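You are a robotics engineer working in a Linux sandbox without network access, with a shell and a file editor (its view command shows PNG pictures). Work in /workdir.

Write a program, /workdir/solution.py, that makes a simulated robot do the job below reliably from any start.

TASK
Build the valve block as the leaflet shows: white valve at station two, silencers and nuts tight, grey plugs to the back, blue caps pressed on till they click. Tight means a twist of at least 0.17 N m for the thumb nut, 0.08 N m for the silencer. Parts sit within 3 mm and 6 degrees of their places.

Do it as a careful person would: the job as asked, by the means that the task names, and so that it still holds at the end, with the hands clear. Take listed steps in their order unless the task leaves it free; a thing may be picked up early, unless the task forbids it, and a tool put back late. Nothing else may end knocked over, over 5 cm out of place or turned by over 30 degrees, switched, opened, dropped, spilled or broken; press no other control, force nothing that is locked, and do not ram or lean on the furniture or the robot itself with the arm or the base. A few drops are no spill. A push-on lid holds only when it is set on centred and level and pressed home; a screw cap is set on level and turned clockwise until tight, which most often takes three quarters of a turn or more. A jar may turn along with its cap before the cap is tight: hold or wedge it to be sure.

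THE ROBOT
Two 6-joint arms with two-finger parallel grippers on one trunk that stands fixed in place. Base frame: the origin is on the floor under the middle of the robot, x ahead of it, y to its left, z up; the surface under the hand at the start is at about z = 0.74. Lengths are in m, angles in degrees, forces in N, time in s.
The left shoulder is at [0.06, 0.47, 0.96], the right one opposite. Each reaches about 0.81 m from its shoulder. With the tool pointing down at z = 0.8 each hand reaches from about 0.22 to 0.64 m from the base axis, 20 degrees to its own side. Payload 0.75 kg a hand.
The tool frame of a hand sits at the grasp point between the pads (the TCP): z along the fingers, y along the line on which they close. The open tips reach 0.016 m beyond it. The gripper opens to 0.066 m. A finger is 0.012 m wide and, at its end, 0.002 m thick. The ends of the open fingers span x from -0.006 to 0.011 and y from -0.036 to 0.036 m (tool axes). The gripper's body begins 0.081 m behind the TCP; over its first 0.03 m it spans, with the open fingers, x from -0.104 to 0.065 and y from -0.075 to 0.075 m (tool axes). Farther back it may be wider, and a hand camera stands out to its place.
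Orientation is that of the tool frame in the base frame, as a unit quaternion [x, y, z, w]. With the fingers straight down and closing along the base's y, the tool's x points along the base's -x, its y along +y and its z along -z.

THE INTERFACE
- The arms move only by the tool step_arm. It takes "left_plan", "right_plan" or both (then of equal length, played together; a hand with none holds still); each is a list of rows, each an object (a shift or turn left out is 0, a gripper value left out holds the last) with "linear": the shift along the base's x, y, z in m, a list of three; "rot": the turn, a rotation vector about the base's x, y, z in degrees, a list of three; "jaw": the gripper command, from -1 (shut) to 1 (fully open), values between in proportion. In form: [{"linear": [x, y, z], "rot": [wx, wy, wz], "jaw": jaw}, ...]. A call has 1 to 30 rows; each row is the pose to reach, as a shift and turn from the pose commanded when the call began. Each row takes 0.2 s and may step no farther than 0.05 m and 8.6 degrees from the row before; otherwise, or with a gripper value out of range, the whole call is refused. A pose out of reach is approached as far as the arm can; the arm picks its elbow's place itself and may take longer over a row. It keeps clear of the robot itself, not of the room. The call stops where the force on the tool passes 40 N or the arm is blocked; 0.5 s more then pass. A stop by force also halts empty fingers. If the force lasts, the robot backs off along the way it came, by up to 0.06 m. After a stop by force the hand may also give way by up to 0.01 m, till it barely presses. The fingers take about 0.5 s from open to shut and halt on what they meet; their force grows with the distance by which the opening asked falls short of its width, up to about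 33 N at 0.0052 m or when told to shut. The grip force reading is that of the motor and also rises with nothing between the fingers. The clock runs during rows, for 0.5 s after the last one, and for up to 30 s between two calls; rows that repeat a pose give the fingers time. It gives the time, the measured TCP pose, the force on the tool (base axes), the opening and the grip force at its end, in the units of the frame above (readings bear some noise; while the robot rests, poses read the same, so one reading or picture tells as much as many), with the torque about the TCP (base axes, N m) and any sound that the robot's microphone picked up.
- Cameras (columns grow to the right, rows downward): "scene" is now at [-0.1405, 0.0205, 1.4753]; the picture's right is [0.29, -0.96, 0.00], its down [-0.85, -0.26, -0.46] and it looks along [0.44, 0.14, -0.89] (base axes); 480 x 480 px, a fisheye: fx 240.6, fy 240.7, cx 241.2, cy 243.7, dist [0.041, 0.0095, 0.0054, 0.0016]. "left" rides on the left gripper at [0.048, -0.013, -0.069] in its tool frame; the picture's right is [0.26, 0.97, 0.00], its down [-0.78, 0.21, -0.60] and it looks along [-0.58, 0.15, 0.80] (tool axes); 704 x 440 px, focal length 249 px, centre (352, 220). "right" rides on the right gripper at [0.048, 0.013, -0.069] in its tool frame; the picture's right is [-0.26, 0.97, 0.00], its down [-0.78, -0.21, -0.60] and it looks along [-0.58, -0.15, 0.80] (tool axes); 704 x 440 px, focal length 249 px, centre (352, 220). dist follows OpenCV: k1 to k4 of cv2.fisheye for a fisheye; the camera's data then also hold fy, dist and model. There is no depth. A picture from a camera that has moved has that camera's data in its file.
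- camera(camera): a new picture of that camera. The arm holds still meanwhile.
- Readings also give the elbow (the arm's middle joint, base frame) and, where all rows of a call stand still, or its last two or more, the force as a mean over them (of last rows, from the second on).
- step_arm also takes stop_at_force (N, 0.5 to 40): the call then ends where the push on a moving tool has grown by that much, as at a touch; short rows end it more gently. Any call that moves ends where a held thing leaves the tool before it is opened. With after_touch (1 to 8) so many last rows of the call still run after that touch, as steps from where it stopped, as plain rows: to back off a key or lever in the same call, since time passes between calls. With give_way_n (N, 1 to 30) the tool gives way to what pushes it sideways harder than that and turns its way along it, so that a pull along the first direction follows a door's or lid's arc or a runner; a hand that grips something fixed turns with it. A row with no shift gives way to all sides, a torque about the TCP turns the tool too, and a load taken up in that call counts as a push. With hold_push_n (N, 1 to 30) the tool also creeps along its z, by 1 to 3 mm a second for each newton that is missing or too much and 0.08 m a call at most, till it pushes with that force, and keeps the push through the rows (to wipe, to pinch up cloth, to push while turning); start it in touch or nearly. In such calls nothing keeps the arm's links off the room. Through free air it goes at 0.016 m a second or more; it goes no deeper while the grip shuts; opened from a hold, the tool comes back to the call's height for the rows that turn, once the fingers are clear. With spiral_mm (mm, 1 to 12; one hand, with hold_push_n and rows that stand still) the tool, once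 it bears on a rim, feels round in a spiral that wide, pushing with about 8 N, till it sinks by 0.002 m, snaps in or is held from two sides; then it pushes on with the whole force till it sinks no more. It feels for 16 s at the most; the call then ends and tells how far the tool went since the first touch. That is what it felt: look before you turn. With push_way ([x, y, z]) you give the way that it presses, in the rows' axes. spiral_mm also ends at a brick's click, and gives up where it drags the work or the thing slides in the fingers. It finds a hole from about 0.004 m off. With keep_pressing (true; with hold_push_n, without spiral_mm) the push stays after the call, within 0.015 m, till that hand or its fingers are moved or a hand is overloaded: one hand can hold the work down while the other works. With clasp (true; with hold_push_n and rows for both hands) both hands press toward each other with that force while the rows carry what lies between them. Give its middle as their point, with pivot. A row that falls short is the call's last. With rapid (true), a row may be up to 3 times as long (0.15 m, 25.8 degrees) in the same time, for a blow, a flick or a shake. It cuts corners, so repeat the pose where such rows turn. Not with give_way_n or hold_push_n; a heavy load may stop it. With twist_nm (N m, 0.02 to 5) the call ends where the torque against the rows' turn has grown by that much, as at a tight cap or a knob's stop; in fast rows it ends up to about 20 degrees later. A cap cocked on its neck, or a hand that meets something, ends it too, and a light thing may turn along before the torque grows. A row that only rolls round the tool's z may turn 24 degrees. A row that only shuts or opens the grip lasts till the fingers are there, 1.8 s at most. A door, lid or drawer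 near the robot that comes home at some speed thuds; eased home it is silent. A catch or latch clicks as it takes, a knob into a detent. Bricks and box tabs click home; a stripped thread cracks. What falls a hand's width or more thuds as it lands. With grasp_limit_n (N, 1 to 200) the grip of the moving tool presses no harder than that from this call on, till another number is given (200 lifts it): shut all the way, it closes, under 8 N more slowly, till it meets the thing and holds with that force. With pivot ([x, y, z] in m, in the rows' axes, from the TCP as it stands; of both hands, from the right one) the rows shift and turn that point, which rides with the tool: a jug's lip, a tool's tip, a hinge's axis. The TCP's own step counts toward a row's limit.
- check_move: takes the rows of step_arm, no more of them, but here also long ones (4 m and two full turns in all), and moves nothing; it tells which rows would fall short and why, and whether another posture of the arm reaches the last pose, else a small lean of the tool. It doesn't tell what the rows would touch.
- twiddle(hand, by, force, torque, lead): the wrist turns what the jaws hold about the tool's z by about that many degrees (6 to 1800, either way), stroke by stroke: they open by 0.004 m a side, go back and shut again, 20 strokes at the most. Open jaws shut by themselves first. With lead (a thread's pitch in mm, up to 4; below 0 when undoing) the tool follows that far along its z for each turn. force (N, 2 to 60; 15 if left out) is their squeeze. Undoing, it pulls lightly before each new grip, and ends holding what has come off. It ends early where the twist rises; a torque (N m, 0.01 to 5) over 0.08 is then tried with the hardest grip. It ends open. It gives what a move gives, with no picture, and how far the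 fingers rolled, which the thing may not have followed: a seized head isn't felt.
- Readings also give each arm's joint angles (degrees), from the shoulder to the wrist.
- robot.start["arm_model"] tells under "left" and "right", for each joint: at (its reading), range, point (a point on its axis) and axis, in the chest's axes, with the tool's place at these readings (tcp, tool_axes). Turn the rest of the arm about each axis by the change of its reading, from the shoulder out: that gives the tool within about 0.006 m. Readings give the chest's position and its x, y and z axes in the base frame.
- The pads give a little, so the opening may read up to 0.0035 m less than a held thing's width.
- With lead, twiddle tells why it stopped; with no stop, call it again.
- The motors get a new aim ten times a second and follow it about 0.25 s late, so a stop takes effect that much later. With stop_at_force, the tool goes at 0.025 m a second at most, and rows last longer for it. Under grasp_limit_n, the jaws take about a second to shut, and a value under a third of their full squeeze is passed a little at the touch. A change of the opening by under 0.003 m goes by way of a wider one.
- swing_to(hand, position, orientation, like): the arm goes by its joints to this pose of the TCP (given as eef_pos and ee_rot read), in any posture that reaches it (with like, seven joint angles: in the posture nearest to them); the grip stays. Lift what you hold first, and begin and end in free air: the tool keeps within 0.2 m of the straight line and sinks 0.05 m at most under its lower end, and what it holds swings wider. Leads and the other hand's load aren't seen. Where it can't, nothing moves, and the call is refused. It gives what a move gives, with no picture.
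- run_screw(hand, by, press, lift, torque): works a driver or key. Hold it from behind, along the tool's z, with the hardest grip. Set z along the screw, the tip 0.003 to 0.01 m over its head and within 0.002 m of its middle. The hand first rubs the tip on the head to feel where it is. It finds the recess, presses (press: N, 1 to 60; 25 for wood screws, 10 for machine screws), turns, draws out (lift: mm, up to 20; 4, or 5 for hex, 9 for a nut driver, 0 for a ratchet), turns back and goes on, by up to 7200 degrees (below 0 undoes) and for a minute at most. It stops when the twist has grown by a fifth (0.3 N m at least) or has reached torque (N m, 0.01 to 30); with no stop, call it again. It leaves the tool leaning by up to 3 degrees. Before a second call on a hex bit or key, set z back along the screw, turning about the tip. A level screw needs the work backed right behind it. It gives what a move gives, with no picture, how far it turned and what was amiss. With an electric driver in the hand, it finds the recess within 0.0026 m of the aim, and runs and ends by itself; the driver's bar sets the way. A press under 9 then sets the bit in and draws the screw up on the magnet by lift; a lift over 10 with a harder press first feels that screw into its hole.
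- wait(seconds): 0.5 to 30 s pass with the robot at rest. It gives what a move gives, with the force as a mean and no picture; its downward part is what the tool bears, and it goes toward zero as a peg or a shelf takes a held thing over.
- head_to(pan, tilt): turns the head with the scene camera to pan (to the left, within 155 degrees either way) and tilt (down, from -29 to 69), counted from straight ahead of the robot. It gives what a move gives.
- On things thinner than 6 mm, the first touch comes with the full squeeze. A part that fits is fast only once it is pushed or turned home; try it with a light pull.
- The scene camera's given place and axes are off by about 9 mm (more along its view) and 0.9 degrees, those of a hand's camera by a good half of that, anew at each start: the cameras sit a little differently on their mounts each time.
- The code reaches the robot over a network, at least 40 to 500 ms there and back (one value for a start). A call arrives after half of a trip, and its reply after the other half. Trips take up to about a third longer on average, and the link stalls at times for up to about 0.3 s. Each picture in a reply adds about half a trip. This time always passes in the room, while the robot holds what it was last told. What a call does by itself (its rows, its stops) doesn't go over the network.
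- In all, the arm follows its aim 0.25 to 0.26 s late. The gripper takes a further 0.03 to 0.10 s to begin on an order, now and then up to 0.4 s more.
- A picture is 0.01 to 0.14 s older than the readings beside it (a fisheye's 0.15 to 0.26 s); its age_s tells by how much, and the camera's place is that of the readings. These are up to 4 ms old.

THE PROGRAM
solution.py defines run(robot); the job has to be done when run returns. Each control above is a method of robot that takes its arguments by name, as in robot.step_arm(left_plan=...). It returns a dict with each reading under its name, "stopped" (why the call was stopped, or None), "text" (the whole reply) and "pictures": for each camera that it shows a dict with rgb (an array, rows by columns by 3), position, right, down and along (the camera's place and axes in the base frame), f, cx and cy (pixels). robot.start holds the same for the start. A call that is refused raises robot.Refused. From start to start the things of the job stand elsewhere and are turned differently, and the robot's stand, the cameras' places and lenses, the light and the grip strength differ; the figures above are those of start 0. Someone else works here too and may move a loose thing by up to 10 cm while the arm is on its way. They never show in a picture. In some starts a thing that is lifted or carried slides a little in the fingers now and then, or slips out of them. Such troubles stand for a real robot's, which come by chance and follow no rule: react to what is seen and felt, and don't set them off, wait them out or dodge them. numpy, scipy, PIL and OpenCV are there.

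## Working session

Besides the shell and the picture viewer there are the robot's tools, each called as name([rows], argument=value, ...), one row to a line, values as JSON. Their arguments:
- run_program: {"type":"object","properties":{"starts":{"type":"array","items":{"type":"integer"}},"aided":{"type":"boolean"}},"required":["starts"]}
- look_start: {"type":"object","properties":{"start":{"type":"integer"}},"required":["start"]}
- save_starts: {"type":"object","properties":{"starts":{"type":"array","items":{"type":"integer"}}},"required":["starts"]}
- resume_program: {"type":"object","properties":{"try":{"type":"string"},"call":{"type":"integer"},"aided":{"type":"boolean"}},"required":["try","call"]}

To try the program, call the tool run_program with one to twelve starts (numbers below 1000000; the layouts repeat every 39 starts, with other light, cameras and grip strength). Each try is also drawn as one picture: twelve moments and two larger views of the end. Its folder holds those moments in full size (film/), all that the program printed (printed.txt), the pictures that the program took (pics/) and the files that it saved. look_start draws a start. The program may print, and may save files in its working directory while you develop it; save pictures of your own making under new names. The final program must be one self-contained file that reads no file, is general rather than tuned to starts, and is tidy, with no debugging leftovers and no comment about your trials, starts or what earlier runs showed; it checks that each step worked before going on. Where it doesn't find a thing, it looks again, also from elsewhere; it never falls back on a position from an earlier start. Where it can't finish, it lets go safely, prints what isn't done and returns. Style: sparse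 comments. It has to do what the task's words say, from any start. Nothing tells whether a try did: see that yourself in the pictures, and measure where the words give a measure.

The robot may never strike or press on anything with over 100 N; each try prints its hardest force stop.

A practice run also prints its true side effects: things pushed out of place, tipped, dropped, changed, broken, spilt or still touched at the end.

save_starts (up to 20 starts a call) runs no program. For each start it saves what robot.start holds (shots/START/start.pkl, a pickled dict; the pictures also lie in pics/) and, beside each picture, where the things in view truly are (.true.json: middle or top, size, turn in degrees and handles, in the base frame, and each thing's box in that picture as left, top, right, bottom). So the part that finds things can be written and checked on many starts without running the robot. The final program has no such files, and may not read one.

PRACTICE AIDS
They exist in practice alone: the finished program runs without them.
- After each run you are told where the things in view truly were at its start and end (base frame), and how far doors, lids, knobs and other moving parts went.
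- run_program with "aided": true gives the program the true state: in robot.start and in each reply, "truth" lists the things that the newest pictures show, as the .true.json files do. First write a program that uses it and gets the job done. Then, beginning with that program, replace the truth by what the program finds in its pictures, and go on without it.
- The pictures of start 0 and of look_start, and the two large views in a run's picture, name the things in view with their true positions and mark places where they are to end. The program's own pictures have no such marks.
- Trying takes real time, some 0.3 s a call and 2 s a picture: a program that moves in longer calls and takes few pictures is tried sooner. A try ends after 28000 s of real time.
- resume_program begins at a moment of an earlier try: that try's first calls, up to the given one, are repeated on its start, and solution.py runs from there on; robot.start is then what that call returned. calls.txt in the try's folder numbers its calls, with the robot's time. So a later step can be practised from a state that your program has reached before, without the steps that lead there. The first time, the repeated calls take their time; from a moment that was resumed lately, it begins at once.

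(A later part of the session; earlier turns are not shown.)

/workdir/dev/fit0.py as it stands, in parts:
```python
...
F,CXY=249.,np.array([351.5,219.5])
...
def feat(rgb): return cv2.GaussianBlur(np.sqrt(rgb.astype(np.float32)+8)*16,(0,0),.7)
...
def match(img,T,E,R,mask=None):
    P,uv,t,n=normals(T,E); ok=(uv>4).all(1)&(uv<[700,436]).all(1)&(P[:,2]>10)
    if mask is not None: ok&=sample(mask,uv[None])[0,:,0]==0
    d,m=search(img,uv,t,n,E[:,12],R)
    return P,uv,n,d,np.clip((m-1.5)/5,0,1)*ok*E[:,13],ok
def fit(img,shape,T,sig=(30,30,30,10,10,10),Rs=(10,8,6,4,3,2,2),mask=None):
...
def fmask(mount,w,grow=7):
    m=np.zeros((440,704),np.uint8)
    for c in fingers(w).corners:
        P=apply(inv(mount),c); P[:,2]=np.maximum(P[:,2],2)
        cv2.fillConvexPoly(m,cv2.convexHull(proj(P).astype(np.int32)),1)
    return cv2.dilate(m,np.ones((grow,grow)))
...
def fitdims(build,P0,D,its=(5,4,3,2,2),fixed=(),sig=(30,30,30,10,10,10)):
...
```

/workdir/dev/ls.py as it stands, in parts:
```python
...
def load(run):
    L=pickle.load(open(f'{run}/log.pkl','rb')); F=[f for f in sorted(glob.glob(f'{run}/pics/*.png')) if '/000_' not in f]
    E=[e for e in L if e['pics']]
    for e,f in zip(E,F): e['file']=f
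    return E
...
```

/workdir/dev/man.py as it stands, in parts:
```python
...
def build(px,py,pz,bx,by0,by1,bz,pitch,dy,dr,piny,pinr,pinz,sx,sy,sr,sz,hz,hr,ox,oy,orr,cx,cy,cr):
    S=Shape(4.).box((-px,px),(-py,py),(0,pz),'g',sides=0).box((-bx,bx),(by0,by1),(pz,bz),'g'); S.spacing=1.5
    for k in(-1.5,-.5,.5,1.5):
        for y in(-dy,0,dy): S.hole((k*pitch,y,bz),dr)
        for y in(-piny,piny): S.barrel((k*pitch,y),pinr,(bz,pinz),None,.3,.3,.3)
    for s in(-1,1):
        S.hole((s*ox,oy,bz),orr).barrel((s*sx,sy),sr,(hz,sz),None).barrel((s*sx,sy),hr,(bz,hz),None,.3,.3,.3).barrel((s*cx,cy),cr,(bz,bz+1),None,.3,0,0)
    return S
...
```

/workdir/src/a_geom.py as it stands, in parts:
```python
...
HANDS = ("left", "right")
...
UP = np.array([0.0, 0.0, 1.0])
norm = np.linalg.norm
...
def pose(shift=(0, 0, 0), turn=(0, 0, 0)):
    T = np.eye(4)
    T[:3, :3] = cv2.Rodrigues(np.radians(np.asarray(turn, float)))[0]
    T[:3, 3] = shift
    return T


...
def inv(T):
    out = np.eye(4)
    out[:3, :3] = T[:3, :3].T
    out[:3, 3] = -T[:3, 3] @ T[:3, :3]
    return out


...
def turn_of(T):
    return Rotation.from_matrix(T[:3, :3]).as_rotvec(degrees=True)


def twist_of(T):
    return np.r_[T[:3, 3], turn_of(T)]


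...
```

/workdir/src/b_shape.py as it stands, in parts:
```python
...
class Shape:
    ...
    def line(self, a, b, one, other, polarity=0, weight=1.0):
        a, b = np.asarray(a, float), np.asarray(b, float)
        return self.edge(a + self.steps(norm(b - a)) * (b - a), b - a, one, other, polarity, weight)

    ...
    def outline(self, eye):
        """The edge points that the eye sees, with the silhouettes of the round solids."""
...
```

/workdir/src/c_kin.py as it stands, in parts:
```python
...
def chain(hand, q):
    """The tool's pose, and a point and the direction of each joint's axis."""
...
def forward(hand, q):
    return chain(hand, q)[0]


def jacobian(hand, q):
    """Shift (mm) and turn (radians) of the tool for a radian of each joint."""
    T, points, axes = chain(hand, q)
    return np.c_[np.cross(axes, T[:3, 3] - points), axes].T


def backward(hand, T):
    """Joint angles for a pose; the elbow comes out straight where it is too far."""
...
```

View /tmp/a.png

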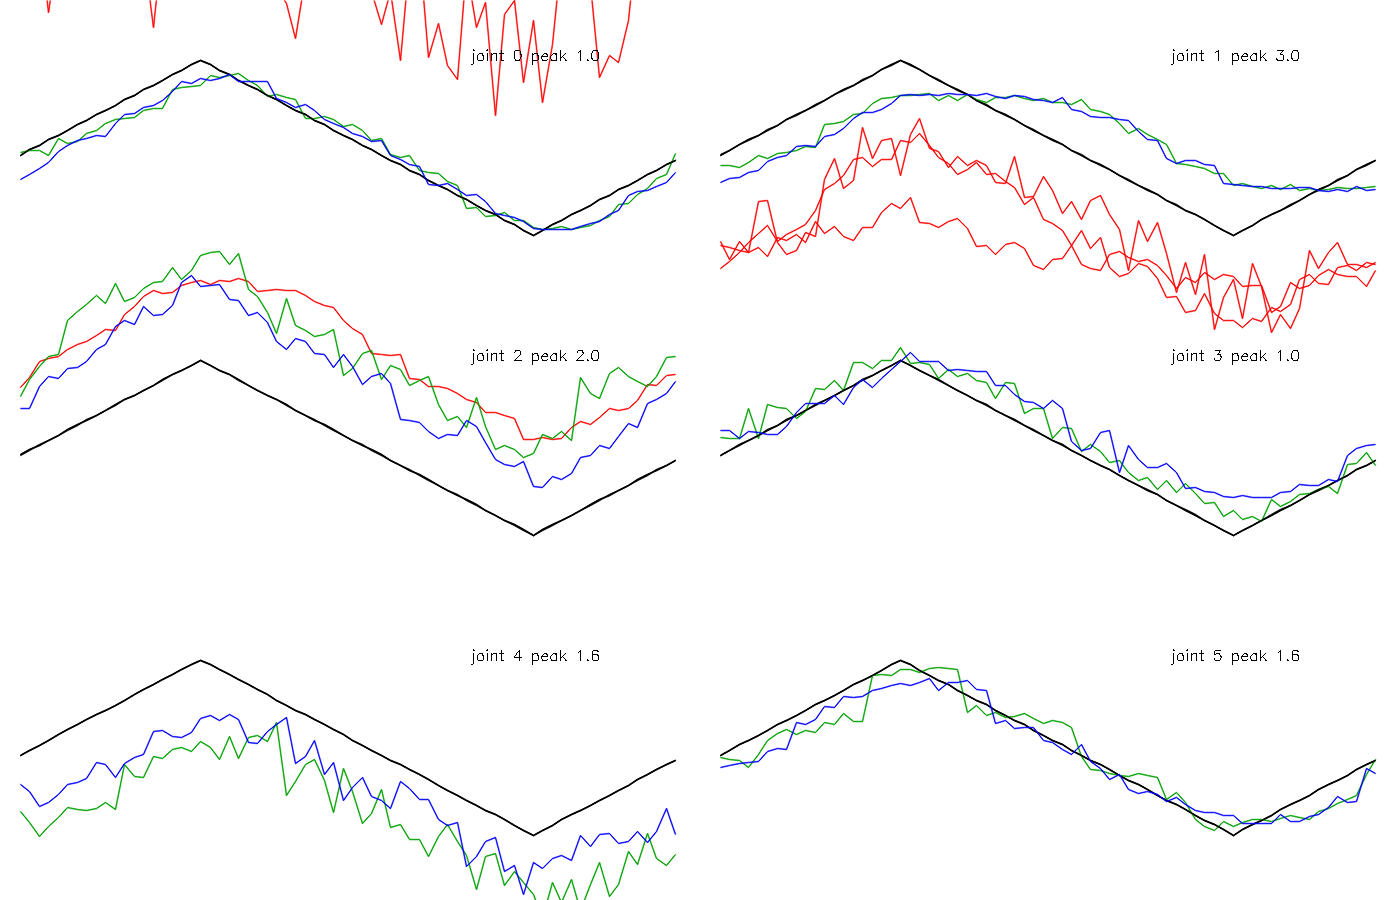

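```bash
cd /workdir/dev; cat > cal2.py <<'E'
from fit0 import *
exec(open('../src/c_kin.py').read())
L=pickle.load(open('../runs/006_start5/log.pkl','rb'))
for e in L[85:90]: print(e['name'],e['last']['left_joint angles'],e['last']['left_contact_force'],e['last']['left_eef_pos'],e['aim'])
D=pickle.load(open('cal1.pkl','rb'))
for st in(10,28):
  for h in HANDS:
    print(st,h)
    for k,d in enumerate([d for d in D if d['st']==st and d['h']==h and d['q']>.55]):
        true=d['M']@inv(d['T'])@inv(d['mt']); q=backward(h,d['tool'])
        if (d['tag']=='lash' and st==10) or k%5==0: print(d['tag'],q.round(0),'dq',backward(h,true)-q,'dp',true[:3,3]-d['tool'][:3,3],'dr',turn_of(true@inv(d['tool'])),'cam-read',twist_of(inv(d['read'])@d['tool']).round(1))
E
python3 cal2.py
```

```text
step_arm [52.5, 62.5, 0.0, 13.7, -3.0, 87.1, 56.4] [3.7, -3.4, -3.5] [0.4589, -0.0333, 0.9255] [-52.79  61.94   9.72   2.64  89.31 -56.78]
step_arm [49.0, 63.1, 0.0, 17.7, -7.5, 92.7, 49.0] [-12.8, 15.2, 0.6] [0.4818, 0.0247, 0.8931] [-48.79  65.44  13.72   7.64  94.31 -48.78]
camera [49.0, 63.1, 0.0, 17.7, -7.5, 92.7, 49.0] [-12.8, 15.2, 0.6] [0.4818, 0.0247, 0.8931] [-48.79  65.44  13.72   7.64  94.31 -48.78]
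step_arm [48.5, 63.7, 0.0, 17.7, -6.7, 94.0, 50.4] [5.9, -7.2, 0.0] [0.4807, 0.0303, 0.8866] [-44.79  61.94  17.72   2.64  99.31 -56.78]
step_arm [52.1, 64.2, 0.0, 18.4, -11.5, 86.5, 42.8] [3.3, -3.7, 1.0] [0.4785, -0.004, 0.8831] [-48.79  65.44  13.72   7.64  94.31 -48.78]
10 left
cal [ -19.   17.   91.  -26.   70. -173.] dq [-0.92  0.43 -0.64  2.29  1.04 -1.11] dp [-2.97  0.1  -3.03] dr [ 2.25  0.45 -1.04] cam-read [-0.3 -0.1 -0.   0.  -0.   0.2]
cal [-43.  11. 102. -14.  51. -70.] dq [-2.55 -0.75  2.37  4.89 -2.59 -3.49] dp [-8.72 -0.06 -7.75] dr [ 2.29 -2.84 -0.74] cam-read [-0.  -0.2  0.3  0.   0.1 -0. ]
cal [-22.  20.  89. -31.  70. -12.] dq [-0.86  0.54 -0.68  2.11  1.09 -0.98] dp [-3.5 -0.1 -3.9] dr [ 2.11  0.48 -1.22] cam-read [-0.5  0.1  0.3 -0.1  0.1  0.1]
cal [-17.  -3. 123. -24.  40.  24.] dq [-0.9   0.35 -0.72  2.57  1.55 -1.59] dp [-3.43 -1.14 -1.66] dr [ 1.75  0.97 -1.28] cam-read [-0.4  0.4  0.5 -0.   0.2  0.2]
cal [-60.  35.  68.  28.  68. 139.] dq [-0.55  1.27 -1.93  2.19  2.11 -0.58] dp [ 2.86 -0.48  1.45] dr [ 1.95 -1.5   0.44] cam-read [-0.1 -0.1  0.2  0.1  0.   0.2]
lash [-50.  52.  44.   8.  80. -50.] dq [-0.44  1.73 -3.04  1.86  2.81 -0.42] dp [ 1.42  1.5  -0.77] dr [ 2.28 -0.53  0.21] cam-read [-0.2 -0.1 -0.1 -0.1  0.1  0.1]
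lash [-50.  50.  43.   8.  80. -51.] dq [-0.5   1.42 -2.42  1.98  2.36 -0.57] dp [ 0.95  1.65 -0.9 ] dr [ 2.2  -0.68  0.31] cam-read [-0.1  0.1  0.3 -0.1  0.2  0.1]
lash [-50.  50.  45.   8.  79. -51.] dq [-0.48  1.38 -2.36  1.93  2.34 -0.53] dp [ 1.06  1.63 -0.78] dr [ 2.19 -0.64  0.25] cam-read [-0.4  0.   0.3 -0.   0.2  0.1]
lash [-50.  52.  45.   8.  79. -50.] dq [-0.5   1.58 -2.77  1.94  2.64 -0.51] dp [ 1.08  1.37 -0.71] dr [ 2.28 -0.61  0.19] cam-read [-0.2  0.2  0.5 -0.1  0.2  0. ]
lash [-49.  52.  44.   8.  79. -50.] dq [-0.46  1.66 -2.9   1.87  2.71 -0.45] dp [ 1.16  1.46 -0.88] dr [ 2.26 -0.53  0.2 ] cam-read [-0.1  0.   0.2  0.   0.2  0.2]
lash [-49.  50.  44.   8.  80. -50.] dq [-0.48  1.4  -2.43  1.93  2.36 -0.53] dp [ 1.05  1.63 -0.68] dr [ 2.16 -0.65  0.28] cam-read [-0.3  0.   0.1 -0.   0.1  0.1]
10 right
cal [  33.   29.   78.   11.   70. -166.] dq [-0.42  1.17 -1.88 -0.41  2.61  0.11] dp [ 1.84 -4.06 -0.91] dr [-1.22  1.44  0.04] cam-read [-0.1 -0.3 -0.2  0.1  0.   0. ]
cal [  38.   20.   92.   -3.   67. -141.] dq [-0.62  1.24 -1.97 -0.42  2.8  -0.25] dp [ 3.67 -5.09  0.07] dr [-1.63  1.36 -0.34] cam-read [-0.4 -0.2 -0.3  0.1  0.   0. ]
cal [ 57.   4. 114. -11.  55. -96.] dq [-0.82  0.63 -0.58 -0.69  1.79 -0.2 ] dp [ 4.68 -7.3  -1.41] dr [-1.97  0.34 -0.62] cam-read [-0.1  0.  -0.1  0.  -0.  -0. ]
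cal [33. 33. 74. -3. 73.  5.] dq [-0.11  1.54 -2.98 -0.74  3.88  0.35] dp [ 1.54 -3.38  1.84] dr [-1.96  1.61 -0.49] cam-read [-0.3  0.   0.1 -0.2 -0.   0. ]
cal [63. 45. 42. -6. 78. 18.] dq [-0.18  0.29 -0.15 -0.84  1.71  0.04] dp [ 1.81 -7.08 -3.24] dr [-2.01  0.12 -0.45] cam-read [-0.   0.1 -0.4 -0.   0.1 -0. ]
lash [46. 42. 62. -7. 72. 48.] dq [-0.64  1.27 -2.28  0.09  3.01 -0.57] dp [ 3.01 -5.77 -0.74] dr [-1.5   1.4  -0.45] cam-read [-0.1  0.  -0.2 -0.1  0.2  0. ]
lash [46. 40. 61. -7. 71. 48.] dq [-0.7   1.29 -2.37  0.19  3.09 -0.65] dp [ 3.36 -6.04 -0.71] dr [-1.45  1.47 -0.48] cam-read [ 0.3  0.2  0.1 -0.1  0.1 -0.1]
lash [46. 39. 63. -7. 70. 48.] dq [-0.68  1.21 -2.17  0.15  2.93 -0.64] dp [ 3.29 -6.   -0.84] dr [-1.45  1.4  -0.45] cam-read [ 0.  -0.   0.  -0.1  0.2 -0. ]
lash [46. 42. 61. -7. 71. 48.] dq [-0.69  1.31 -2.44  0.18  3.17 -0.65] dp [ 3.22 -5.92 -0.48] dr [-1.46  1.49 -0.45] cam-read [-0.1  0.1  0.2 -0.1  0.2  0.1]
lash [47. 43. 60. -7. 72. 49.] dq [-0.61  1.12 -2.01  0.07  2.8  -0.52] dp [ 2.72 -5.99 -0.79] dr [-1.44  1.31 -0.47] cam-read [-0.3 -0.1  0.  -0.1  0.2 -0. ]
lash [46. 41. 60. -7. 73. 48.] dq [-0.69  1.32 -2.41  0.2   3.07 -0.65] dp [ 3.3  -5.89 -0.73] dr [-1.42  1.46 -0.44] cam-read [-0.1 -0.2 -0.2 -0.1  0.2  0.1]
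28 left
cal [ -19.   17.   91.  -26.   70. -172.] dq [ 1.47  1.8  -3.22 -2.55  5.05  0.13] dp [1.36 1.   6.8 ] dr [-2.02  3.82 -0.13] cam-read [-0.2 -0.1 -0.5  0.1  0.   0.1]
cal [-22.  20.  90. -31.  69. -12.] dq [ 2.08  2.57 -3.59 -3.5   5.62  0.64] dp [4.03 2.15 5.24] dr [-2.82  4.68 -0.2 ] cam-read [-0.5  0.2  0.  -0.   0.   0.1]
cal [-20.  22.  87.   1.  67.  11.] dq [ 1.54  0.95 -1.96 -2.94  4.19  0.66] dp [-3.82  4.38  1.76] dr [-1.55  3.92  1.73] cam-read [-0.2  0.2  0.   0.   0.1  0.2]
cal [-22.  31.  69. -22.  80.  26.] dq [ 1.99  1.59 -2.48 -3.5   4.63  1.13] dp [-0.58  6.13  4.23] dr [-2.49  4.05 -0.33] cam-read [-0.   0.2  0.1 -0.   0.1  0.1]
cal [-22.  57.  23. -18. 115. 140.] dq [ 1.51  1.11  1.31 -2.24  4.46  1.22] dp [-12.36  15.05  -8.48] dr [ 0.09  6.7  -1.38] cam-read [-0.2 -0.1  0.1  0.1  0.1  0.1]
lash [-45.  41.  60.   7.  71. -47.] dq [ 2.21  1.62 -3.41 -3.93  5.1   1.72] dp [ 2.21 10.34 -0.04] dr [-0.25  4.97  1.66] cam-read [-0.2  0.7  0.1 -0.   0.2  0.2]
28 right
cal [  28.   51.   33.   10.  108. -170.] dq [-0.02 -3.78  6.82  0.59 -5.32 -4.77] dp [-2.02  1.89  0.52] dr [ 2.85 -1.91  3.65] cam-read [ 0.  -0.5  0.2  0.1  0.1  0.1]
cal [  38.   19.   93.   -3.   66. -141.] dq [-0.05 -0.82  0.95  1.03 -1.84 -4.07] dp [-0.41  3.47  1.72] dr [ 1.6  -0.74  3.67] cam-read [-0.2 -0.1 -0.1 -0.   0.1  0.1]
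cal [ 16. -15. 147.  48.  28. -10.] dq [-0.48 -2.1  -0.44 -3.95  1.03  1.49] dp [ 0.93 -4.77  8.87] dr [-1.43 -1.75  1.43] cam-read [-0.5 -0.3 -0.2 -0.1  0.   0.1]
cal [ 65.  31.  76. -11.  49.   7.] dq [-0.16 -0.28 -0.85  2.25  0.04 -4.51] dp [-2.28  5.    7.4 ] dr [ 0.58 -0.01  3.27] cam-read [-0.4 -0.2  0.1  0.   0.   0. ]
cal [30. 28. 87. 15. 62. 28.] dq [-0.25 -0.57  0.7   1.33 -1.29 -4.36] dp [1.17 2.13 2.5 ] dr [ 1.72 -1.49  3.1 ] cam-read [-0.4 -0.3 -0.  -0.1  0.   0. ]
cal [ 63.  25.  84. -23.  61.  96.] dq [ 0.29 -0.48  0.4   1.24 -1.36 -3.74] dp [-4.93  5.59  1.37] dr [0.33 0.45 3.82] cam-read [-0.2  0.2 -0.3  0.   0.1  0.1]
lash [49. 60. 30. -7. 86. 48.] dq [-0.07 -2.66  4.98  1.37 -4.06 -3.9 ] dp [-2.41  3.46  1.28] dr [ 1.57 -0.12  4.25] cam-read [-0.1 -0.2  0.1 -0.1  0.1 -0. ]
```

```bash
cd /workdir/dev; cat > cal3.py <<'E'
from fit0 import *
exec(open('../src/c_kin.py').read())
D=pickle.load(open('cal1.pkl','rb'))
def grav(h,q):
    T,p,a=chain(h,q); ms=[(.8,(p[1]+p[2])/2,1),(.8,(p[2]+p[3])/2,2),(.8,p[4]+.45*(T[:3,3]-p[4]),4)]
    return np.array([sum(m*9.81e-3*np.cross(c-p[j],-UP)@a[j] for m,c,l in ms if j<=l) for j in range(6)])
def model(h,q,g,x): return pose(x['bt'],[*x['br'],0])@forward(h,q+x['dq']+np.r_[0,x['g'],0]*g)@pose(x['mt'],x['mr'])
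SZ=dict(dq=6,g=4,bt=3,br=2,mt=3,mr=3)
for use in(['dq'],['dq','g'],['dq','bt'],['dq','g','bt'],['dq','g','mt','mr'],['dq','g','bt','br','mt','mr']):
  print(use)
  for st in(5,10,28):
    for h in HANDS:
        E=[d for d in D if d['st']==st and d['h']==h and d['q']>.62]; Q=[backward(h,d['read']) for d in E]
        E,Q=zip(*[(d,q) for d,q in zip(E,Q) if q[2]>22]); G=[grav(h,q) for q in Q]
        def un(v):
            x={k:np.zeros(n) for k,n in SZ.items()}; i=0
            for k in use: x[k]=v[i:i+SZ[k]]; i+=SZ[k]
            return x
        def f(v):
            x=un(v); return np.r_[np.concatenate([twist_of(inv(d['M'])@model(h,q,g,x)@d['mt']@d['T'])*[1,1,1,2,3,4] for d,q,g in zip(E,Q,G)]),v*.03]
        r=least_squares(f,np.zeros(sum(SZ[k] for k in use)),loss='soft_l1',f_scale=.7,max_nfev=25); R=r.fun[:6*len(E)].reshape(-1,6)/[1,1,1,2,3,4]
        print(st,h[0],np.median(abs(R),0)*1.5,*[un(r.x)[k] for k in use])
E
time python3 cal3.py
```

```text
['dq']
5 l [1.73 1.83 1.66 0.7  0.22 0.28] [ 0.25  1.38 -2.23  0.88  4.24 -0.94]
5 r [1.64 1.6  1.2  0.78 0.31 0.1 ] [-1.1   0.28 -0.49  1.28  2.    0.8 ]
10 l [1.11 1.48 0.51 0.58 0.29 0.09] [-0.63  0.69 -0.9   2.18  1.47 -0.81]
10 r [1.59 2.36 1.02 0.83 0.3  0.17] [-0.43  0.67 -1.06 -0.32  2.2   0.03]
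28 l [0.94 2.25 2.29 1.12 0.63 0.13] [ 1.45  0.84 -1.74 -2.77  4.11  0.66]
28 r [2.21 2.02 2.45 0.59 0.25 0.14] [-0.01 -0.79  0.99  1.12 -1.78 -3.96]
['dq', 'g']
5 l [1.6  2.01 0.9  0.67 0.25 0.29] [ 0.31  2.26 -1.05  0.85  4.53 -0.94] [-0.09 -0.49 -0.05  0.62]
5 r [0.71 1.09 0.6  0.84 0.21 0.12] [-1.09  0.72  1.54  1.28  2.23  0.82] [-0.03 -0.72 -0.55  0.69]
10 l [0.86 1.13 0.57 0.68 0.33 0.11] [-0.64  0.87 -0.29  2.24  1.47 -0.83] [-0.01 -0.21 -0.56  0.65]
10 r [1.06 1.69 0.57 0.74 0.23 0.2 ] [-0.44  1.31 -0.15 -0.27  2.38  0.02] [-0.06 -0.36  0.06  0.74]
28 l [0.63 1.58 1.39 0.7  0.52 0.17] [ 1.67  1.9   1.43 -3.04  4.46  0.93] [-0.09 -1.09  0.39  0.3 ]
28 r [1.94 1.6  0.72 0.68 0.32 0.1 ] [-0.06 -1.61  1.29  1.24 -1.77 -4.05] [ 0.1  -0.06  1.32  0.17]
['dq', 'bt']
5 l [0.68 1.76 0.46 0.46 0.16 0.09] [-0.63  0.34 -0.72  0.76  4.03 -1.61] [12.3   3.27 -0.18]
5 r [0.65 0.76 0.32 0.47 0.25 0.11] [-0.79  0.12  0.45  1.34  1.77  1.1 ] [6.64 1.31 4.44]
10 l [0.61 1.11 0.45 0.56 0.18 0.1 ] [-0.35  0.65 -0.45  2.15  1.28 -0.52] [ 0.2  -3.46  2.45]
10 r [0.48 1.26 0.44 0.46 0.25 0.1 ] [ 0.28  0.1   0.18 -0.14  1.97  0.62] [ 9.98 -1.32  2.12]
28 l [0.71 1.25 1.   0.97 0.48 0.1 ] [ 1.06 -0.22 -0.67 -2.82  4.07  0.35] [ 6.79  0.82 -3.4 ]
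28 r [0.46 0.99 0.43 0.73 0.2  0.16] [-0.04  0.23 -0.06  1.07 -1.86 -4.  ] [-4.65 -3.08  3.2 ]
['dq', 'g', 'bt']
5 l [0.6  1.55 0.57 0.44 0.21 0.11] [-0.55  1.01  0.07  0.7   4.09 -1.52] [-0.03 -0.37  0.03  0.45] [10.98  3.67  1.22]
5 r [0.56 1.26 0.4  0.4  0.23 0.11] [-0.78  0.52  1.16  1.34  1.86  1.1 ] [-0.01 -0.33  0.03  0.27] [5.8  0.58 5.28]
10 l [0.59 0.95 0.44 0.59 0.19 0.09] [-0.34  0.77 -0.31  2.14  1.3  -0.52] [-0.   -0.08  0.02  0.37] [-0.04 -3.31  2.7 ]
10 r [0.46 1.33 0.46 0.48 0.26 0.09] [ 0.24  0.24  0.99 -0.14  2.04  0.59] [ 0.01 -0.31  0.12  0.32] [ 9.26 -1.52  2.5 ]
28 l [0.54 0.9  1.44 0.63 0.39 0.14] [ 1.4  -0.24  1.79 -3.14  4.26  0.73] [ 0.01 -0.73  0.96  0.22] [ 6.96 -0.86 -3.15]
28 r [0.46 1.14 0.42 0.58 0.22 0.11] [-0.15  0.46  0.4   1.15 -1.76 -4.12] [-0.   -0.2   0.6   0.05] [-5.11 -2.69  4.06]
['dq', 'g', 'mt', 'mr']
5 l [1.82 0.78 0.99 0.61 0.24 0.29] [ 0.26  2.75 -1.18  0.89  4.48 -0.49] [-0.1  -0.5  -0.45  0.33] [-0.17 -0.25 -2.43] [ 0.08  0.2  -0.48]
5 r [0.75 0.88 0.43 0.63 0.28 0.13] [-1.1   1.16  1.04  1.26  2.11  0.42] [-0.05 -0.59 -1.04  0.06] [-0.2   0.21 -2.2 ] [-0.04  0.29  0.41]
10 l [0.79 0.85 0.55 0.59 0.26 0.08] [-0.63  1.05 -0.27  2.24  1.49 -0.41] [-0.02 -0.24 -0.72  0.48] [-0.29 -0.05 -0.81] [ 0.07  0.21 -0.41]
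10 r [0.81 0.68 0.38 0.39 0.15 0.17] [-0.49  1.66 -0.52 -0.25  2.29 -0.04] [-0.08 -0.27 -0.42 -0.19] [ 0.08 -0.05 -1.55] [-0.06  0.39  0.  ]
28 l [0.77 0.8  1.39 0.64 0.2  0.22] [ 1.68  1.68  1.65 -2.97  4.33  0.46] [-0.08 -1.1  -0.02  0.37] [-0.62  0.43  0.56] [0.37 0.25 0.45]
28 r [1.41 0.61 0.56 0.51 0.41 0.12] [-0.02 -0.83  1.1   1.17 -1.74 -2.  ] [ 0.07 -0.11  0.68 -0.43] [ 0.74 -0.67 -3.28] [-0.07  0.03 -2.  ]
['dq', 'g', 'bt', 'br', 'mt', 'mr']
5 l [0.65 0.61 0.75 0.48 0.16 0.11] [-0.59  0.56  0.32  0.62  3.98 -0.77] [-0.02 -0.35  0.23  0.6 ] [9.22 5.11 2.12] [0.07 0.2 ] [0.28 0.13 1.03] [ 0.1   0.19 -0.78]
5 r [0.48 0.37 0.41 0.35 0.17 0.13] [-0.91  0.67  1.17  1.26  1.78  0.5 ] [-0.02 -0.36 -0.08  0.24] [2.79 2.23 7.38] [0.08 0.14] [ 0.32 -0.    0.61] [-0.06  0.15  0.49]
10 l [0.45 0.58 0.62 0.23 0.14 0.08] [-0.41 -0.38  0.7   1.95  1.51 -0.28] [ 0.03 -0.28 -0.13  0.22] [ 0.66  3.75 -4.6 ] [0.45 0.07] [ 0.22  0.17 -0.97] [ 0.1   0.16 -0.29]
10 r [0.24 0.28 0.29 0.27 0.21 0.1 ] [ 0.19  1.05  0.57 -0.13  1.95  0.27] [-0.02 -0.27  0.18 -0.03] [12.43  1.23  4.73] [ 0.2  -0.28] [ 0.06 -0.16  0.45] [-0.06  0.32  0.28]
28 l [1.53 0.73 2.16 0.39 0.49 0.22] [ 1.05 -0.66 -0.   -2.88  4.43  0.22] [ 0.04 -0.25 -0.82 -0.13] [ 0.08 -0.03  0.29] [-0.1   0.62] [ 0.06  0.07 -0.06] [0.13 0.29 0.22]
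28 r [0.41 0.5  0.51 0.51 0.14 0.12] [-0.23  0.17  0.77  0.99 -1.83 -2.08] [ 0.   -0.31 -0.    0.32] [-14.08  -2.33   6.04] [0.01 0.55] [ 0.3  -0.12  0.09] [-0.01  0.17 -2.09]
real	1m28.324s
user	1m28.420s
sys	0m0.072s
```

```bash
cd /workdir/dev; cat > cal4.py <<'E'
from fit0 import *
import man
exec(open('../src/c_kin.py').read())
D=pickle.load(open('cal1.pkl','rb'))
if 'H' not in D[0]:
    P=dict(man.P0,px=158.01,py=49.7,pz=6.05,bx=149.8,by0=-29.8,by1=29.8,bz=30.01,piny=20,pinr=2.4,pinz=39.6,sr=2.8,sz=90.6,hz=69,hr=6.8,ox=134,orr=5,cx=117,cy=20,cr=4)
    sel=[d for d in D if d['q']>.7][::3]
    for d in sel: d['img']=feat(cv2.imread(d['f'])[:,:,::-1]); d['mask']=fmask(d['mt'],66)
    P=fitdims(man.build,P,sel,(3,2,2,2),fixed=('pitch','bz')); S=man.build(**P)
    for d in D:
        d.pop('img',0);d.pop('mask',0)
        img=feat(cv2.imread(d['f'])[:,:,::-1]); mask=fmask(d['mt'],66); d['T'],d['q']=fit(img,S,d['T'],mask=mask,Rs=(4,3,2,2,2,2)); T=d['T']
        E=S.outline(inv(T)[:3,3]); Pc,uv,n,r,w,ok=match(img,T,E,2,mask); g=(np.c_[n*F,-((uv-CXY)*n).sum(1)]/Pc[:,2:])@T[:3,:3]
        J=np.c_[g,np.radians(np.cross(E[:,:3],g))]; d['H']=J.T*(w/(1+(r/.6)**2)**2)@J
    pickle.dump(D,open('cal1.pkl','wb'))
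def grav(h,q):
    T,p,a=chain(h,q); ms=[(.8,(p[1]+p[2])/2,1),(.8,(p[2]+p[3])/2,2),(.8,p[4]+.45*(T[:3,3]-p[4]),4)]
    return np.array([sum(m*9.81e-3*np.cross(c-p[j],-UP)@a[j] for m,c,l in ms if j<=l) for j in range(6)])
names=['dq%d'%i for i in range(6)]+['g%d'%i for i in range(1,5)]+['bt']*3+['br']*2+['mt']*3+['mr0','mr1','mr2']+['s%d'%i for i in range(6)]*2+['lash%d'%i for i in range(6)]+['h%d'%i for i in range(6)]*2
def model(h,q,g,l,x):
    r=np.radians(q); return pose(x[10:13],[*x[13:15],0])@forward(h,q+x[:6]+np.r_[0,x[6:10],0]*g+x[21:27]*np.sin(r)+x[27:33]*np.cos(r)+x[33:39]*l+x[39:45]*np.sin(2*r)+x[45:51]*np.cos(2*r))@pose(x[15:18],x[18:21])
from scipy.linalg import block_diag
sets=[]
for st in(5,10,28):
    for h in HANDS:
        A=[];b=[];C=[]
        for d in D:
            q=backward(h,d['read'])
            if d['st']==st and d['h']==h and d['q']>.66 and q[2]>25:
                g=grav(h,q); l=np.clip((d['aim']-q-[0,-.5,-.8,0,.3,0])/[.3,1,.7,.3,.4,.3],-1,1)*(st!=5 or h=='right' or d['tag']=='cal'); f=lambda x:twist_of(inv(d['M'])@model(h,q,g,l,x)@d['mt']@d['T'])
                A.append(f);C.append(np.linalg.inv(d['H']))
        x=np.zeros(51)
        for it in range(2):
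            b=np.concatenate([f(x) for f in A]); J=np.array([np.concatenate([f(x+e*1e-3) for f in A])-b for e in np.eye(51)]).T/1e-3; b=J@x-b
            k=np.r_[:6,10:13]; x=np.zeros(51); x[k]=np.linalg.solve(J[:,k].T@J[:,k]+.1*np.eye(9),J[:,k].T@b)
        sets.append((J,b,np.array(C)))
keys=sorted(set(names),key=names.index)
def nll(v,show=False):
    s=np.exp(v); pr=np.array([s[keys.index(n)] for n in names]); t=0
    for J,b,C in sets:
        N=C*s[-3]**2+np.diag([s[-2]]*3+[s[-1]]*3)**2; W=np.linalg.inv(np.linalg.cholesky(N)); Jw=(W@J.reshape(-1,6,51)).reshape(-1,51)*pr; bw=(W@b.reshape(-1,6,1)).ravel()
        H=Jw.T@Jw+np.eye(51); x=np.linalg.solve(H,Jw.T@bw); t+=((bw-Jw@x)**2).sum()+x@x+np.linalg.slogdet(H)[1]+np.linalg.slogdet(N)[1].sum()
        if show: print((x*pr)[:21],'\n   res',(b-J@(x*pr)).reshape(-1,6).std(0),np.sort(norm((bw-Jw@x).reshape(-1,6),axis=1))[-3:])
    return t
from scipy.optimize import minimize
r=minimize(nll,np.zeros(len(keys)+3)-.5,method='L-BFGS-B',options=dict(maxiter=60)); nll(r.x,True); print(dict(zip(keys+['px','ft','fr'],np.exp(r.x).round(2).tolist())))
E
OMP_NUM_THREADS=1 python3 cal4.py
```

```text
{'px': 157.74, 'py': 49.69, 'pz': 6.65, 'bx': 150.0, 'by0': -29.97, 'by1': 29.83, 'bz': 30.01, 'pitch': 40.0, 'dy': 10.0, 'dr': 2.5, 'piny': 19.99, 'pinr': 2.32, 'pinz': 39.57, 'sx': 97.98, 'sy': -15.99, 'sr': 2.72, 'sz': 90.35, 'hz': 68.73, 'hr': 6.93, 'ox': 133.93, 'oy': 7.92, 'orr': 4.82, 'cx': 115.05, 'cy': 19.83, 'cr': 3.0} [0.37 0.33 0.3  0.34 0.31 0.3  0.28 0.31 0.34 0.31 0.32 0.3  0.26 0.3  0.3  0.28 0.34 0.26 0.3  0.29 0.31 0.4  0.34 0.29 0.36 0.27 0.28 0.32 0.29 0.34 0.28 0.35 0.3  0.39 0.36 0.3  0.34 0.36 0.29
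 0.28 0.35 0.42 0.32 0.31 0.3  0.3  0.32 0.36 0.37 0.28 0.33 0.26 0.36 0.3  0.29]/workdir/dev/cal4.py:39: RuntimeWarning: overflow encountered in exp
  s=np.exp(v); pr=np.array([s[keys.index(n)] for n in names]); t=0
Traceback (most recent call last):
  File "/workdir/dev/cal4.py", line 46, in <module>
    r=minimize(nll,np.zeros(len(keys)+3)-.5,method='L-BFGS-B',options=dict(maxiter=60)); nll(r.x,True); print(dict(zip(keys+['px','ft','fr'],np.exp(r.x).round(2).tolist())))
  File "/workdir/dev/cal4.py", line 41, in nll
    N=C*s[-3]**2+np.diag([s[-2]]*3+[s[-1]]*3)**2; W=np.linalg.inv(np.linalg.cholesky(N)); Jw=(W@J.reshape(-1,6,51)).reshape(-1,51)*pr; bw=(W@b.reshape(-1,6,1)).ravel()
                                                                  ~~~~~~~~~~~~~~~~~~^^^
numpy.linalg.LinAlgError: Matrix is not positive definite
```

```bash
cd /workdir/dev; sed -i "s/method='L-BFGS-B',/method='L-BFGS-B',bounds=[(-5,3)]*(len(keys)+3),/" cal4.py; OMP_NUM_THREADS=1 python3 cal4.py
```

```text
[ 2.12 -0.39 -0.03 -0.    0.01 -0.23 -0.   -0.   -0.01 -0.    0.01 -0.    0.02  2.64 -0.02 -0.01 -0.   -0.02  0.1   0.   -0.44] 
   res [0. 0. 0. 0. 0. 0.] [0. 0. 0.]
[-0.77  0.28 -0.05 -0.01 -0.09 -0.53  0.   -0.   -0.02 -0.03  0.01  0.01 -0.05 -0.56 -0.67  0.    0.    0.05 -3.04 -0.01 -1.  ] 
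   res [0. 0. 0. 0. 0. 0.] [0. 0. 0.]
[ 2.22 -0.41 -0.04 -0.    0.01 -0.29 -0.   -0.    0.    0.    0.01 -0.    0.03  2.66 -0.04 -0.01 -0.   -0.02  0.15  0.   -0.55] 
   res [0. 0. 0. 0. 0. 0.] [0. 0. 0.]
[-0.6   0.29 -0.05 -0.01 -0.09 -0.51  0.   -0.   -0.02 -0.02  0.01  0.01 -0.05 -0.45 -0.58  0.    0.    0.05 -2.81 -0.01 -0.97] 
   res [0. 0. 0. 0. 0. 0.] [0. 0. 0.]
[ 2.18 -0.39 -0.03 -0.    0.01 -0.29 -0.   -0.    0.    0.    0.01 -0.    0.02  2.65 -0.03 -0.01 -0.   -0.02  0.13  0.   -0.56] 
   res [0. 0. 0. 0. 0. 0.] [0. 0. 0.]
[-0.72  0.28 -0.05 -0.01 -0.09 -0.65  0.   -0.   -0.02 -0.02  0.01  0.01 -0.05 -0.51 -0.64  0.    0.    0.05 -2.91 -0.01 -1.24] 
   res [0. 0. 0. 0. 0. 0.] [0. 0. 0.]
{'dq0': 5.18, 'dq1': 0.99, 'dq2': 0.44, 'dq3': 0.14, 'dq4': 0.34, 'dq5': 14.58, 'g1': 0.01, 'g2': 0.01, 'g3': 0.59, 'g4': 0.61, 'bt': 0.73, 'br': 9.6, 'mt': 0.71, 'mr0': 9.71, 'mr1': 0.08, 'mr2': 20.09, 's0': 1.21, 's1': 0.53, 's2': 0.48, 's3': 0.1, 's4': 0.29, 's5': 20.09, 'lash0': 0.81, 'lash1': 0.51, 'lash2': 0.5, 'lash3': 0.21, 'lash4': 0.38, 'lash5': 20.09, 'h0': 0.55, 'h1': 0.51, 'h2': 0.44, 'h3': 0.1, 'h4': 0.3, 'h5': 20.09, 'px': 0.01, 'ft': 0.01, 'fr': 0.01}
```

```bash
cd /workdir/dev; sed -i "s/f=lambda x:twist_of/f=lambda x,d=d,q=q,g=g,l=l:twist_of/" cal4.py; OMP_NUM_THREADS=1 python3 cal4.py
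```

```text
[-0.5  -0.17 -0.25  0.69  4.14 -0.74 -0.   -0.08  0.04 -0.    8.74  3.71 -2.08  0.11  0.27  0.26 -0.14  0.    0.06  0.12 -0.75] 
   res [0.47 0.54 0.77 0.44 0.19 0.08] [2.92 3.06 6.18]
[-0.92  0.2   0.1   1.24  1.91  0.49 -0.    0.01 -0.08 -0.01  4.22  2.61  3.76  0.07  0.05  0.33  0.01  0.39 -0.05  0.08  0.49] 
   res [0.44 0.35 0.31 0.32 0.16 0.09] [2.87 3.05 3.11]
[-0.46  0.04 -0.1   2.05  1.54 -0.31  0.   -0.05  0.   -0.    4.01  0.44 -3.56  0.25 -0.15  0.18 -0.01 -0.02  0.07  0.1  -0.31] 
   res [0.36 0.47 0.39 0.65 0.14 0.06] [2.59 2.68 7.63]
[ 0.16  0.06  0.11 -0.15  2.03  0.25 -0.   -0.01  0.02 -0.    9.06 -0.75  1.1   0.   -0.    0.33  0.01  0.04 -0.05  0.18  0.25] 
   res [0.4  0.43 0.27 0.5  0.22 0.14] [2.34 2.53 2.74]
[ 1.34 -0.55  0.06 -2.79  4.16  0.29 -0.   -0.18  0.14 -0.   -1.2  -3.16 -0.43 -0.12  0.59  0.16 -0.23  0.19  0.18  0.09  0.29] 
   res [0.4  0.5  0.67 0.56 0.1  0.06] [3.65 4.59 7.51]
[-0.15  0.04 -0.2   1.01 -1.69 -2.05  0.   -0.02  0.11 -0.   -8.51 -2.12  1.89  0.05  0.21  0.33 -0.09  0.27 -0.    0.11 -2.06] 
   res [2.16 0.61 0.69 1.18 0.43 0.33] [ 2.59  2.65 12.17]
{'dq0': 0.72, 'dq1': 0.29, 'dq2': 0.21, 'dq3': 1.58, 'dq4': 2.81, 'dq5': 1.33, 'g1': 0.01, 'g2': 0.09, 'g3': 0.11, 'g4': 0.02, 'bt': 4.46, 'br': 0.23, 'mt': 0.26, 'mr0': 0.09, 'mr1': 0.12, 'mr2': 1.33, 's0': 0.01, 's1': 0.01, 's2': 0.04, 's3': 0.01, 's4': 0.01, 's5': 0.01, 'lash0': 0.01, 'lash1': 0.01, 'lash2': 0.01, 'lash3': 0.02, 'lash4': 0.04, 'lash5': 0.01, 'h0': 0.01, 'h1': 0.01, 'h2': 0.04, 'h3': 0.01, 'h4': 0.01, 'h5': 0.01, 'px': 1.93, 'ft': 0.3, 'fr': 0.01}
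```

```bash
cd /workdir/dev; cat > fr.py <<'E'
from fit0 import *
exec(open('../src/c_kin.py').read())
SG={'left':np.array([-1,1,1,-1,1,-1]),'right':np.ones(6)}
def getq(r,h):
    q=np.array(r[h+'_joint angles'])[[0,1,3,4,5,6]]*SG[h]; T=forward(h,q); J=np.radians(jacobian(h,q)[:3]); e=np.array(r[h+'_eef_pos'])*1000-T[:3,3]
    return q+J.T@np.linalg.solve(J@J.T+9*np.eye(3),e),e
def grav(h,q):
    T,p,a=chain(h,q); ms=[(.8,(p[1]+p[2])/2,1),(.8,(p[2]+p[3])/2,2),(.8,p[4]+.45*(T[:3,3]-p[4]),4)]
    return np.array([sum(m*9.81e-3*np.cross(c-p[j],-UP)@a[j] for m,c,l in ms if j<=l) for j in range(6)])
if __name__=='__main__':
  im=np.full((1000,1440,3),255,np.uint8); X=[];Y=[];EE=[]
  for st,h,col in((5,'right',(0,0,255)),(10,'left',(0,160,0)),(28,'left',(255,0,0)),(10,'right',(0,160,160)),(28,'right',(255,0,255))):
    L=[e for e in pickle.load(open(f'../runs/006_start{st}/log.pkl','rb')) if e['name']=='step_arm' and e['h']==h]; S=[]
    for a,e in zip(L,L[1:]):
        q,res=getq(e['r'],h); d=e['aim']-a['aim']; err=q-e['aim']; g=grav(h,q); EE.append(res)
        if e['tag']=='stair': S.append(np.r_[e['aim'],q]); continue
        T,p,ax=chain(h,q); J=jacobian(h,q); Fv=np.array(e['r'][h+'_contact_force']); Tq=np.array(e['r'][h+'_ft_torque'])
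        X.append(np.c_[np.cross(ax,p[4]-p)@Fv/1000,ax@np.cross(T[:3,3]-p[4],Fv)/1000,ax@Tq,g,np.ones(6)]);Y.append(err)
        for j in range(6):
            if abs(d[j])>3: cv2.circle(im,(int(240*j+120+(g[j]-[0,6.5,3.3,0,0,0][j])*[0,30,80,200,200,0][j]+(j in(0,5))*q[j]*.6),int(280-err[j]*90)),3,col,-1 if d[j]>0 else 1)
    if S:
        S=np.array(S)[:70]
        for j in range(6):
            A=S[:,j]-S[-1,j]; Q=S[:,6+j]-S[-1,j]; sc=80/abs(A).max(); o=np.array([10+480*(j%3),640+240*(j//3)])
            for Z,c in((A,(0,0,0)),(Q,col)): cv2.polylines(im,[(o+np.c_[np.arange(70)*6.5,-Z*sc]).astype(np.int32)],False,c,1,cv2.LINE_AA)
  for v in(-2,-1,0,1,2): cv2.line(im,(0,280-v*90),(1440,280-v*90),(180,180,180))
  for j in range(6): cv2.line(im,(240*j,0),(240*j,480),(0,0,0))
  cv2.imwrite('/tmp/a.png',im); X=np.array(X);Y=np.array(Y); print(np.mean(EE,0),np.std(EE,0))
  for j in range(6):
    c=np.linalg.lstsq(X[:,j],Y[:,j],rcond=1e-6)[0]; print(j,c,(X[:,j]@c-Y[:,j]).std(),Y[:,j].std())
E
python3 fr.py
```

```text
/workdir/dev/fr.py:24: RuntimeWarning: divide by zero encountered in scalar divide
  A=S[:,j]-S[-1,j]; Q=S[:,6+j]-S[-1,j]; sc=80/abs(A).max(); o=np.array([10+480*(j%3),640+240*(j//3)])
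/workdir/dev/fr.py:25: RuntimeWarning: invalid value encountered in multiply
  for Z,c in((A,(0,0,0)),(Q,col)): cv2.polylines(im,[(o+np.c_[np.arange(70)*6.5,-Z*sc]).astype(np.int32)],False,c,1,cv2.LINE_AA)
Traceback (most recent call last):
  File "/workdir/dev/fr.py", line 25, in <module>
    for Z,c in((A,(0,0,0)),(Q,col)): cv2.polylines(im,[(o+np.c_[np.arange(70)*6.5,-Z*sc]).astype(np.int32)],False,c,1,cv2.LINE_AA)
                                                          ~~~~~^^^^^^^^^^^^^^^^^^^^^^^^^
ValueError: all the input array dimensions except for the concatenation axis must match exactly, but along dimension 0, the array at index 0 has size 70 and the array at index 1 has size 1
```

View /tmp/a.png

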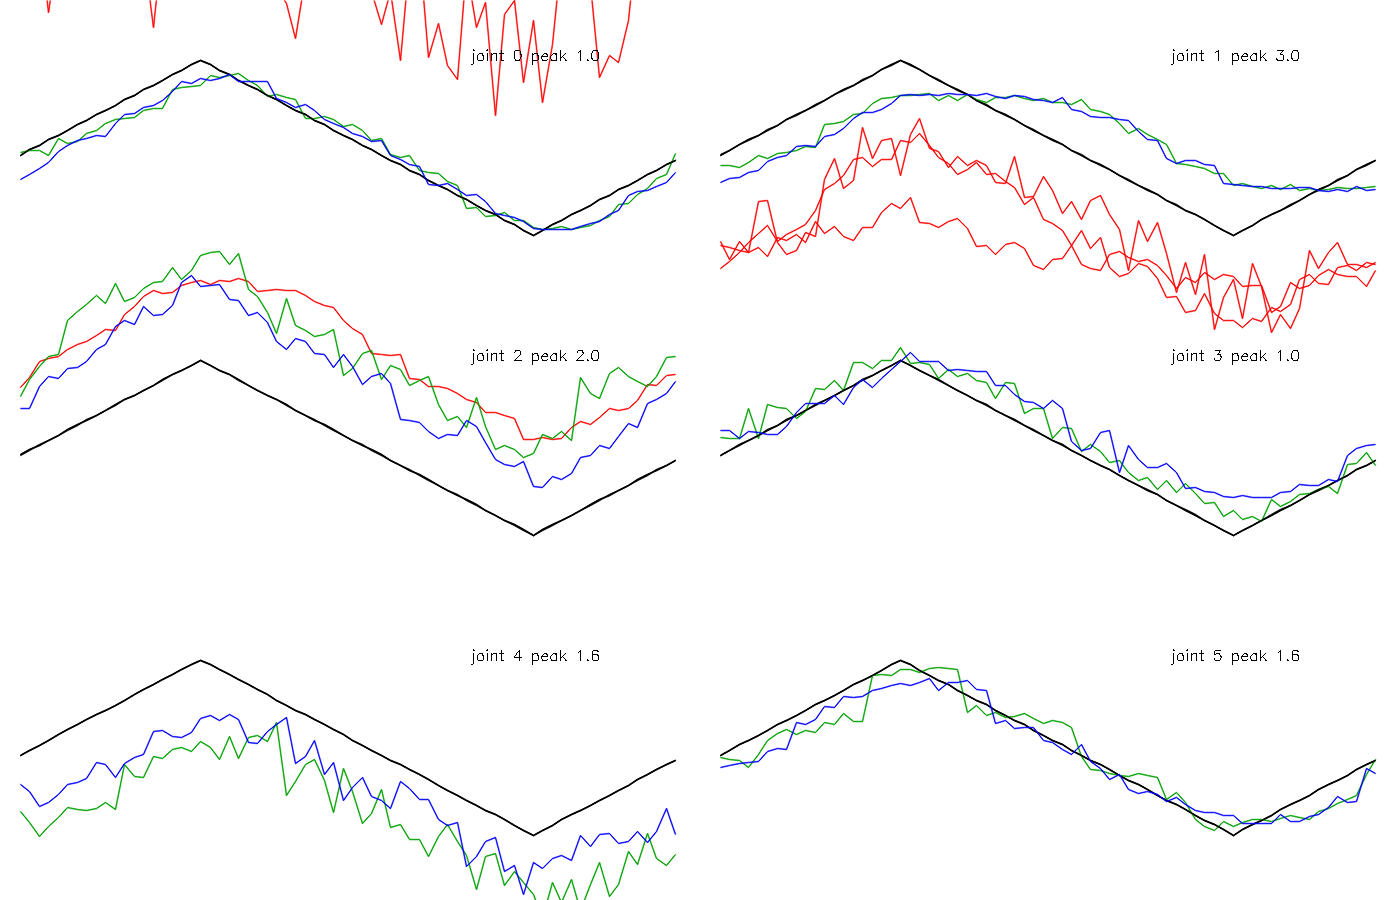

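```bash
cd /workdir/dev; sed -i "s/    if S:/    if len(S)>60:/" fr.py; rm /tmp/a.png; python3 fr.py
```

```text
[-0.11  0.02  0.16] [0.25 0.28 0.32]
0 [ 0.32 -0.06  0.25  0.    0.04] 0.3614386660895562 0.37382250123719013
1 [ 0.63 -0.02  0.03  0.22 -0.98] 0.9240591822671901 1.4290608744602218
2 [ 0.62 -0.01  1.55  0.42 -2.05] 1.624384626850065 1.7423859404893693
3 [ 0.   -0.71  3.99  0.49  0.16] 0.9183977678338885 0.9957729399547627
4 [ 0.   -0.04  0.79 -1.49  1.2 ] 1.6284660847875612 1.6477151298537724
5 [-0.    0.   -1.59  0.   -0.27] 0.9971807123550637 0.9990977056203669
```

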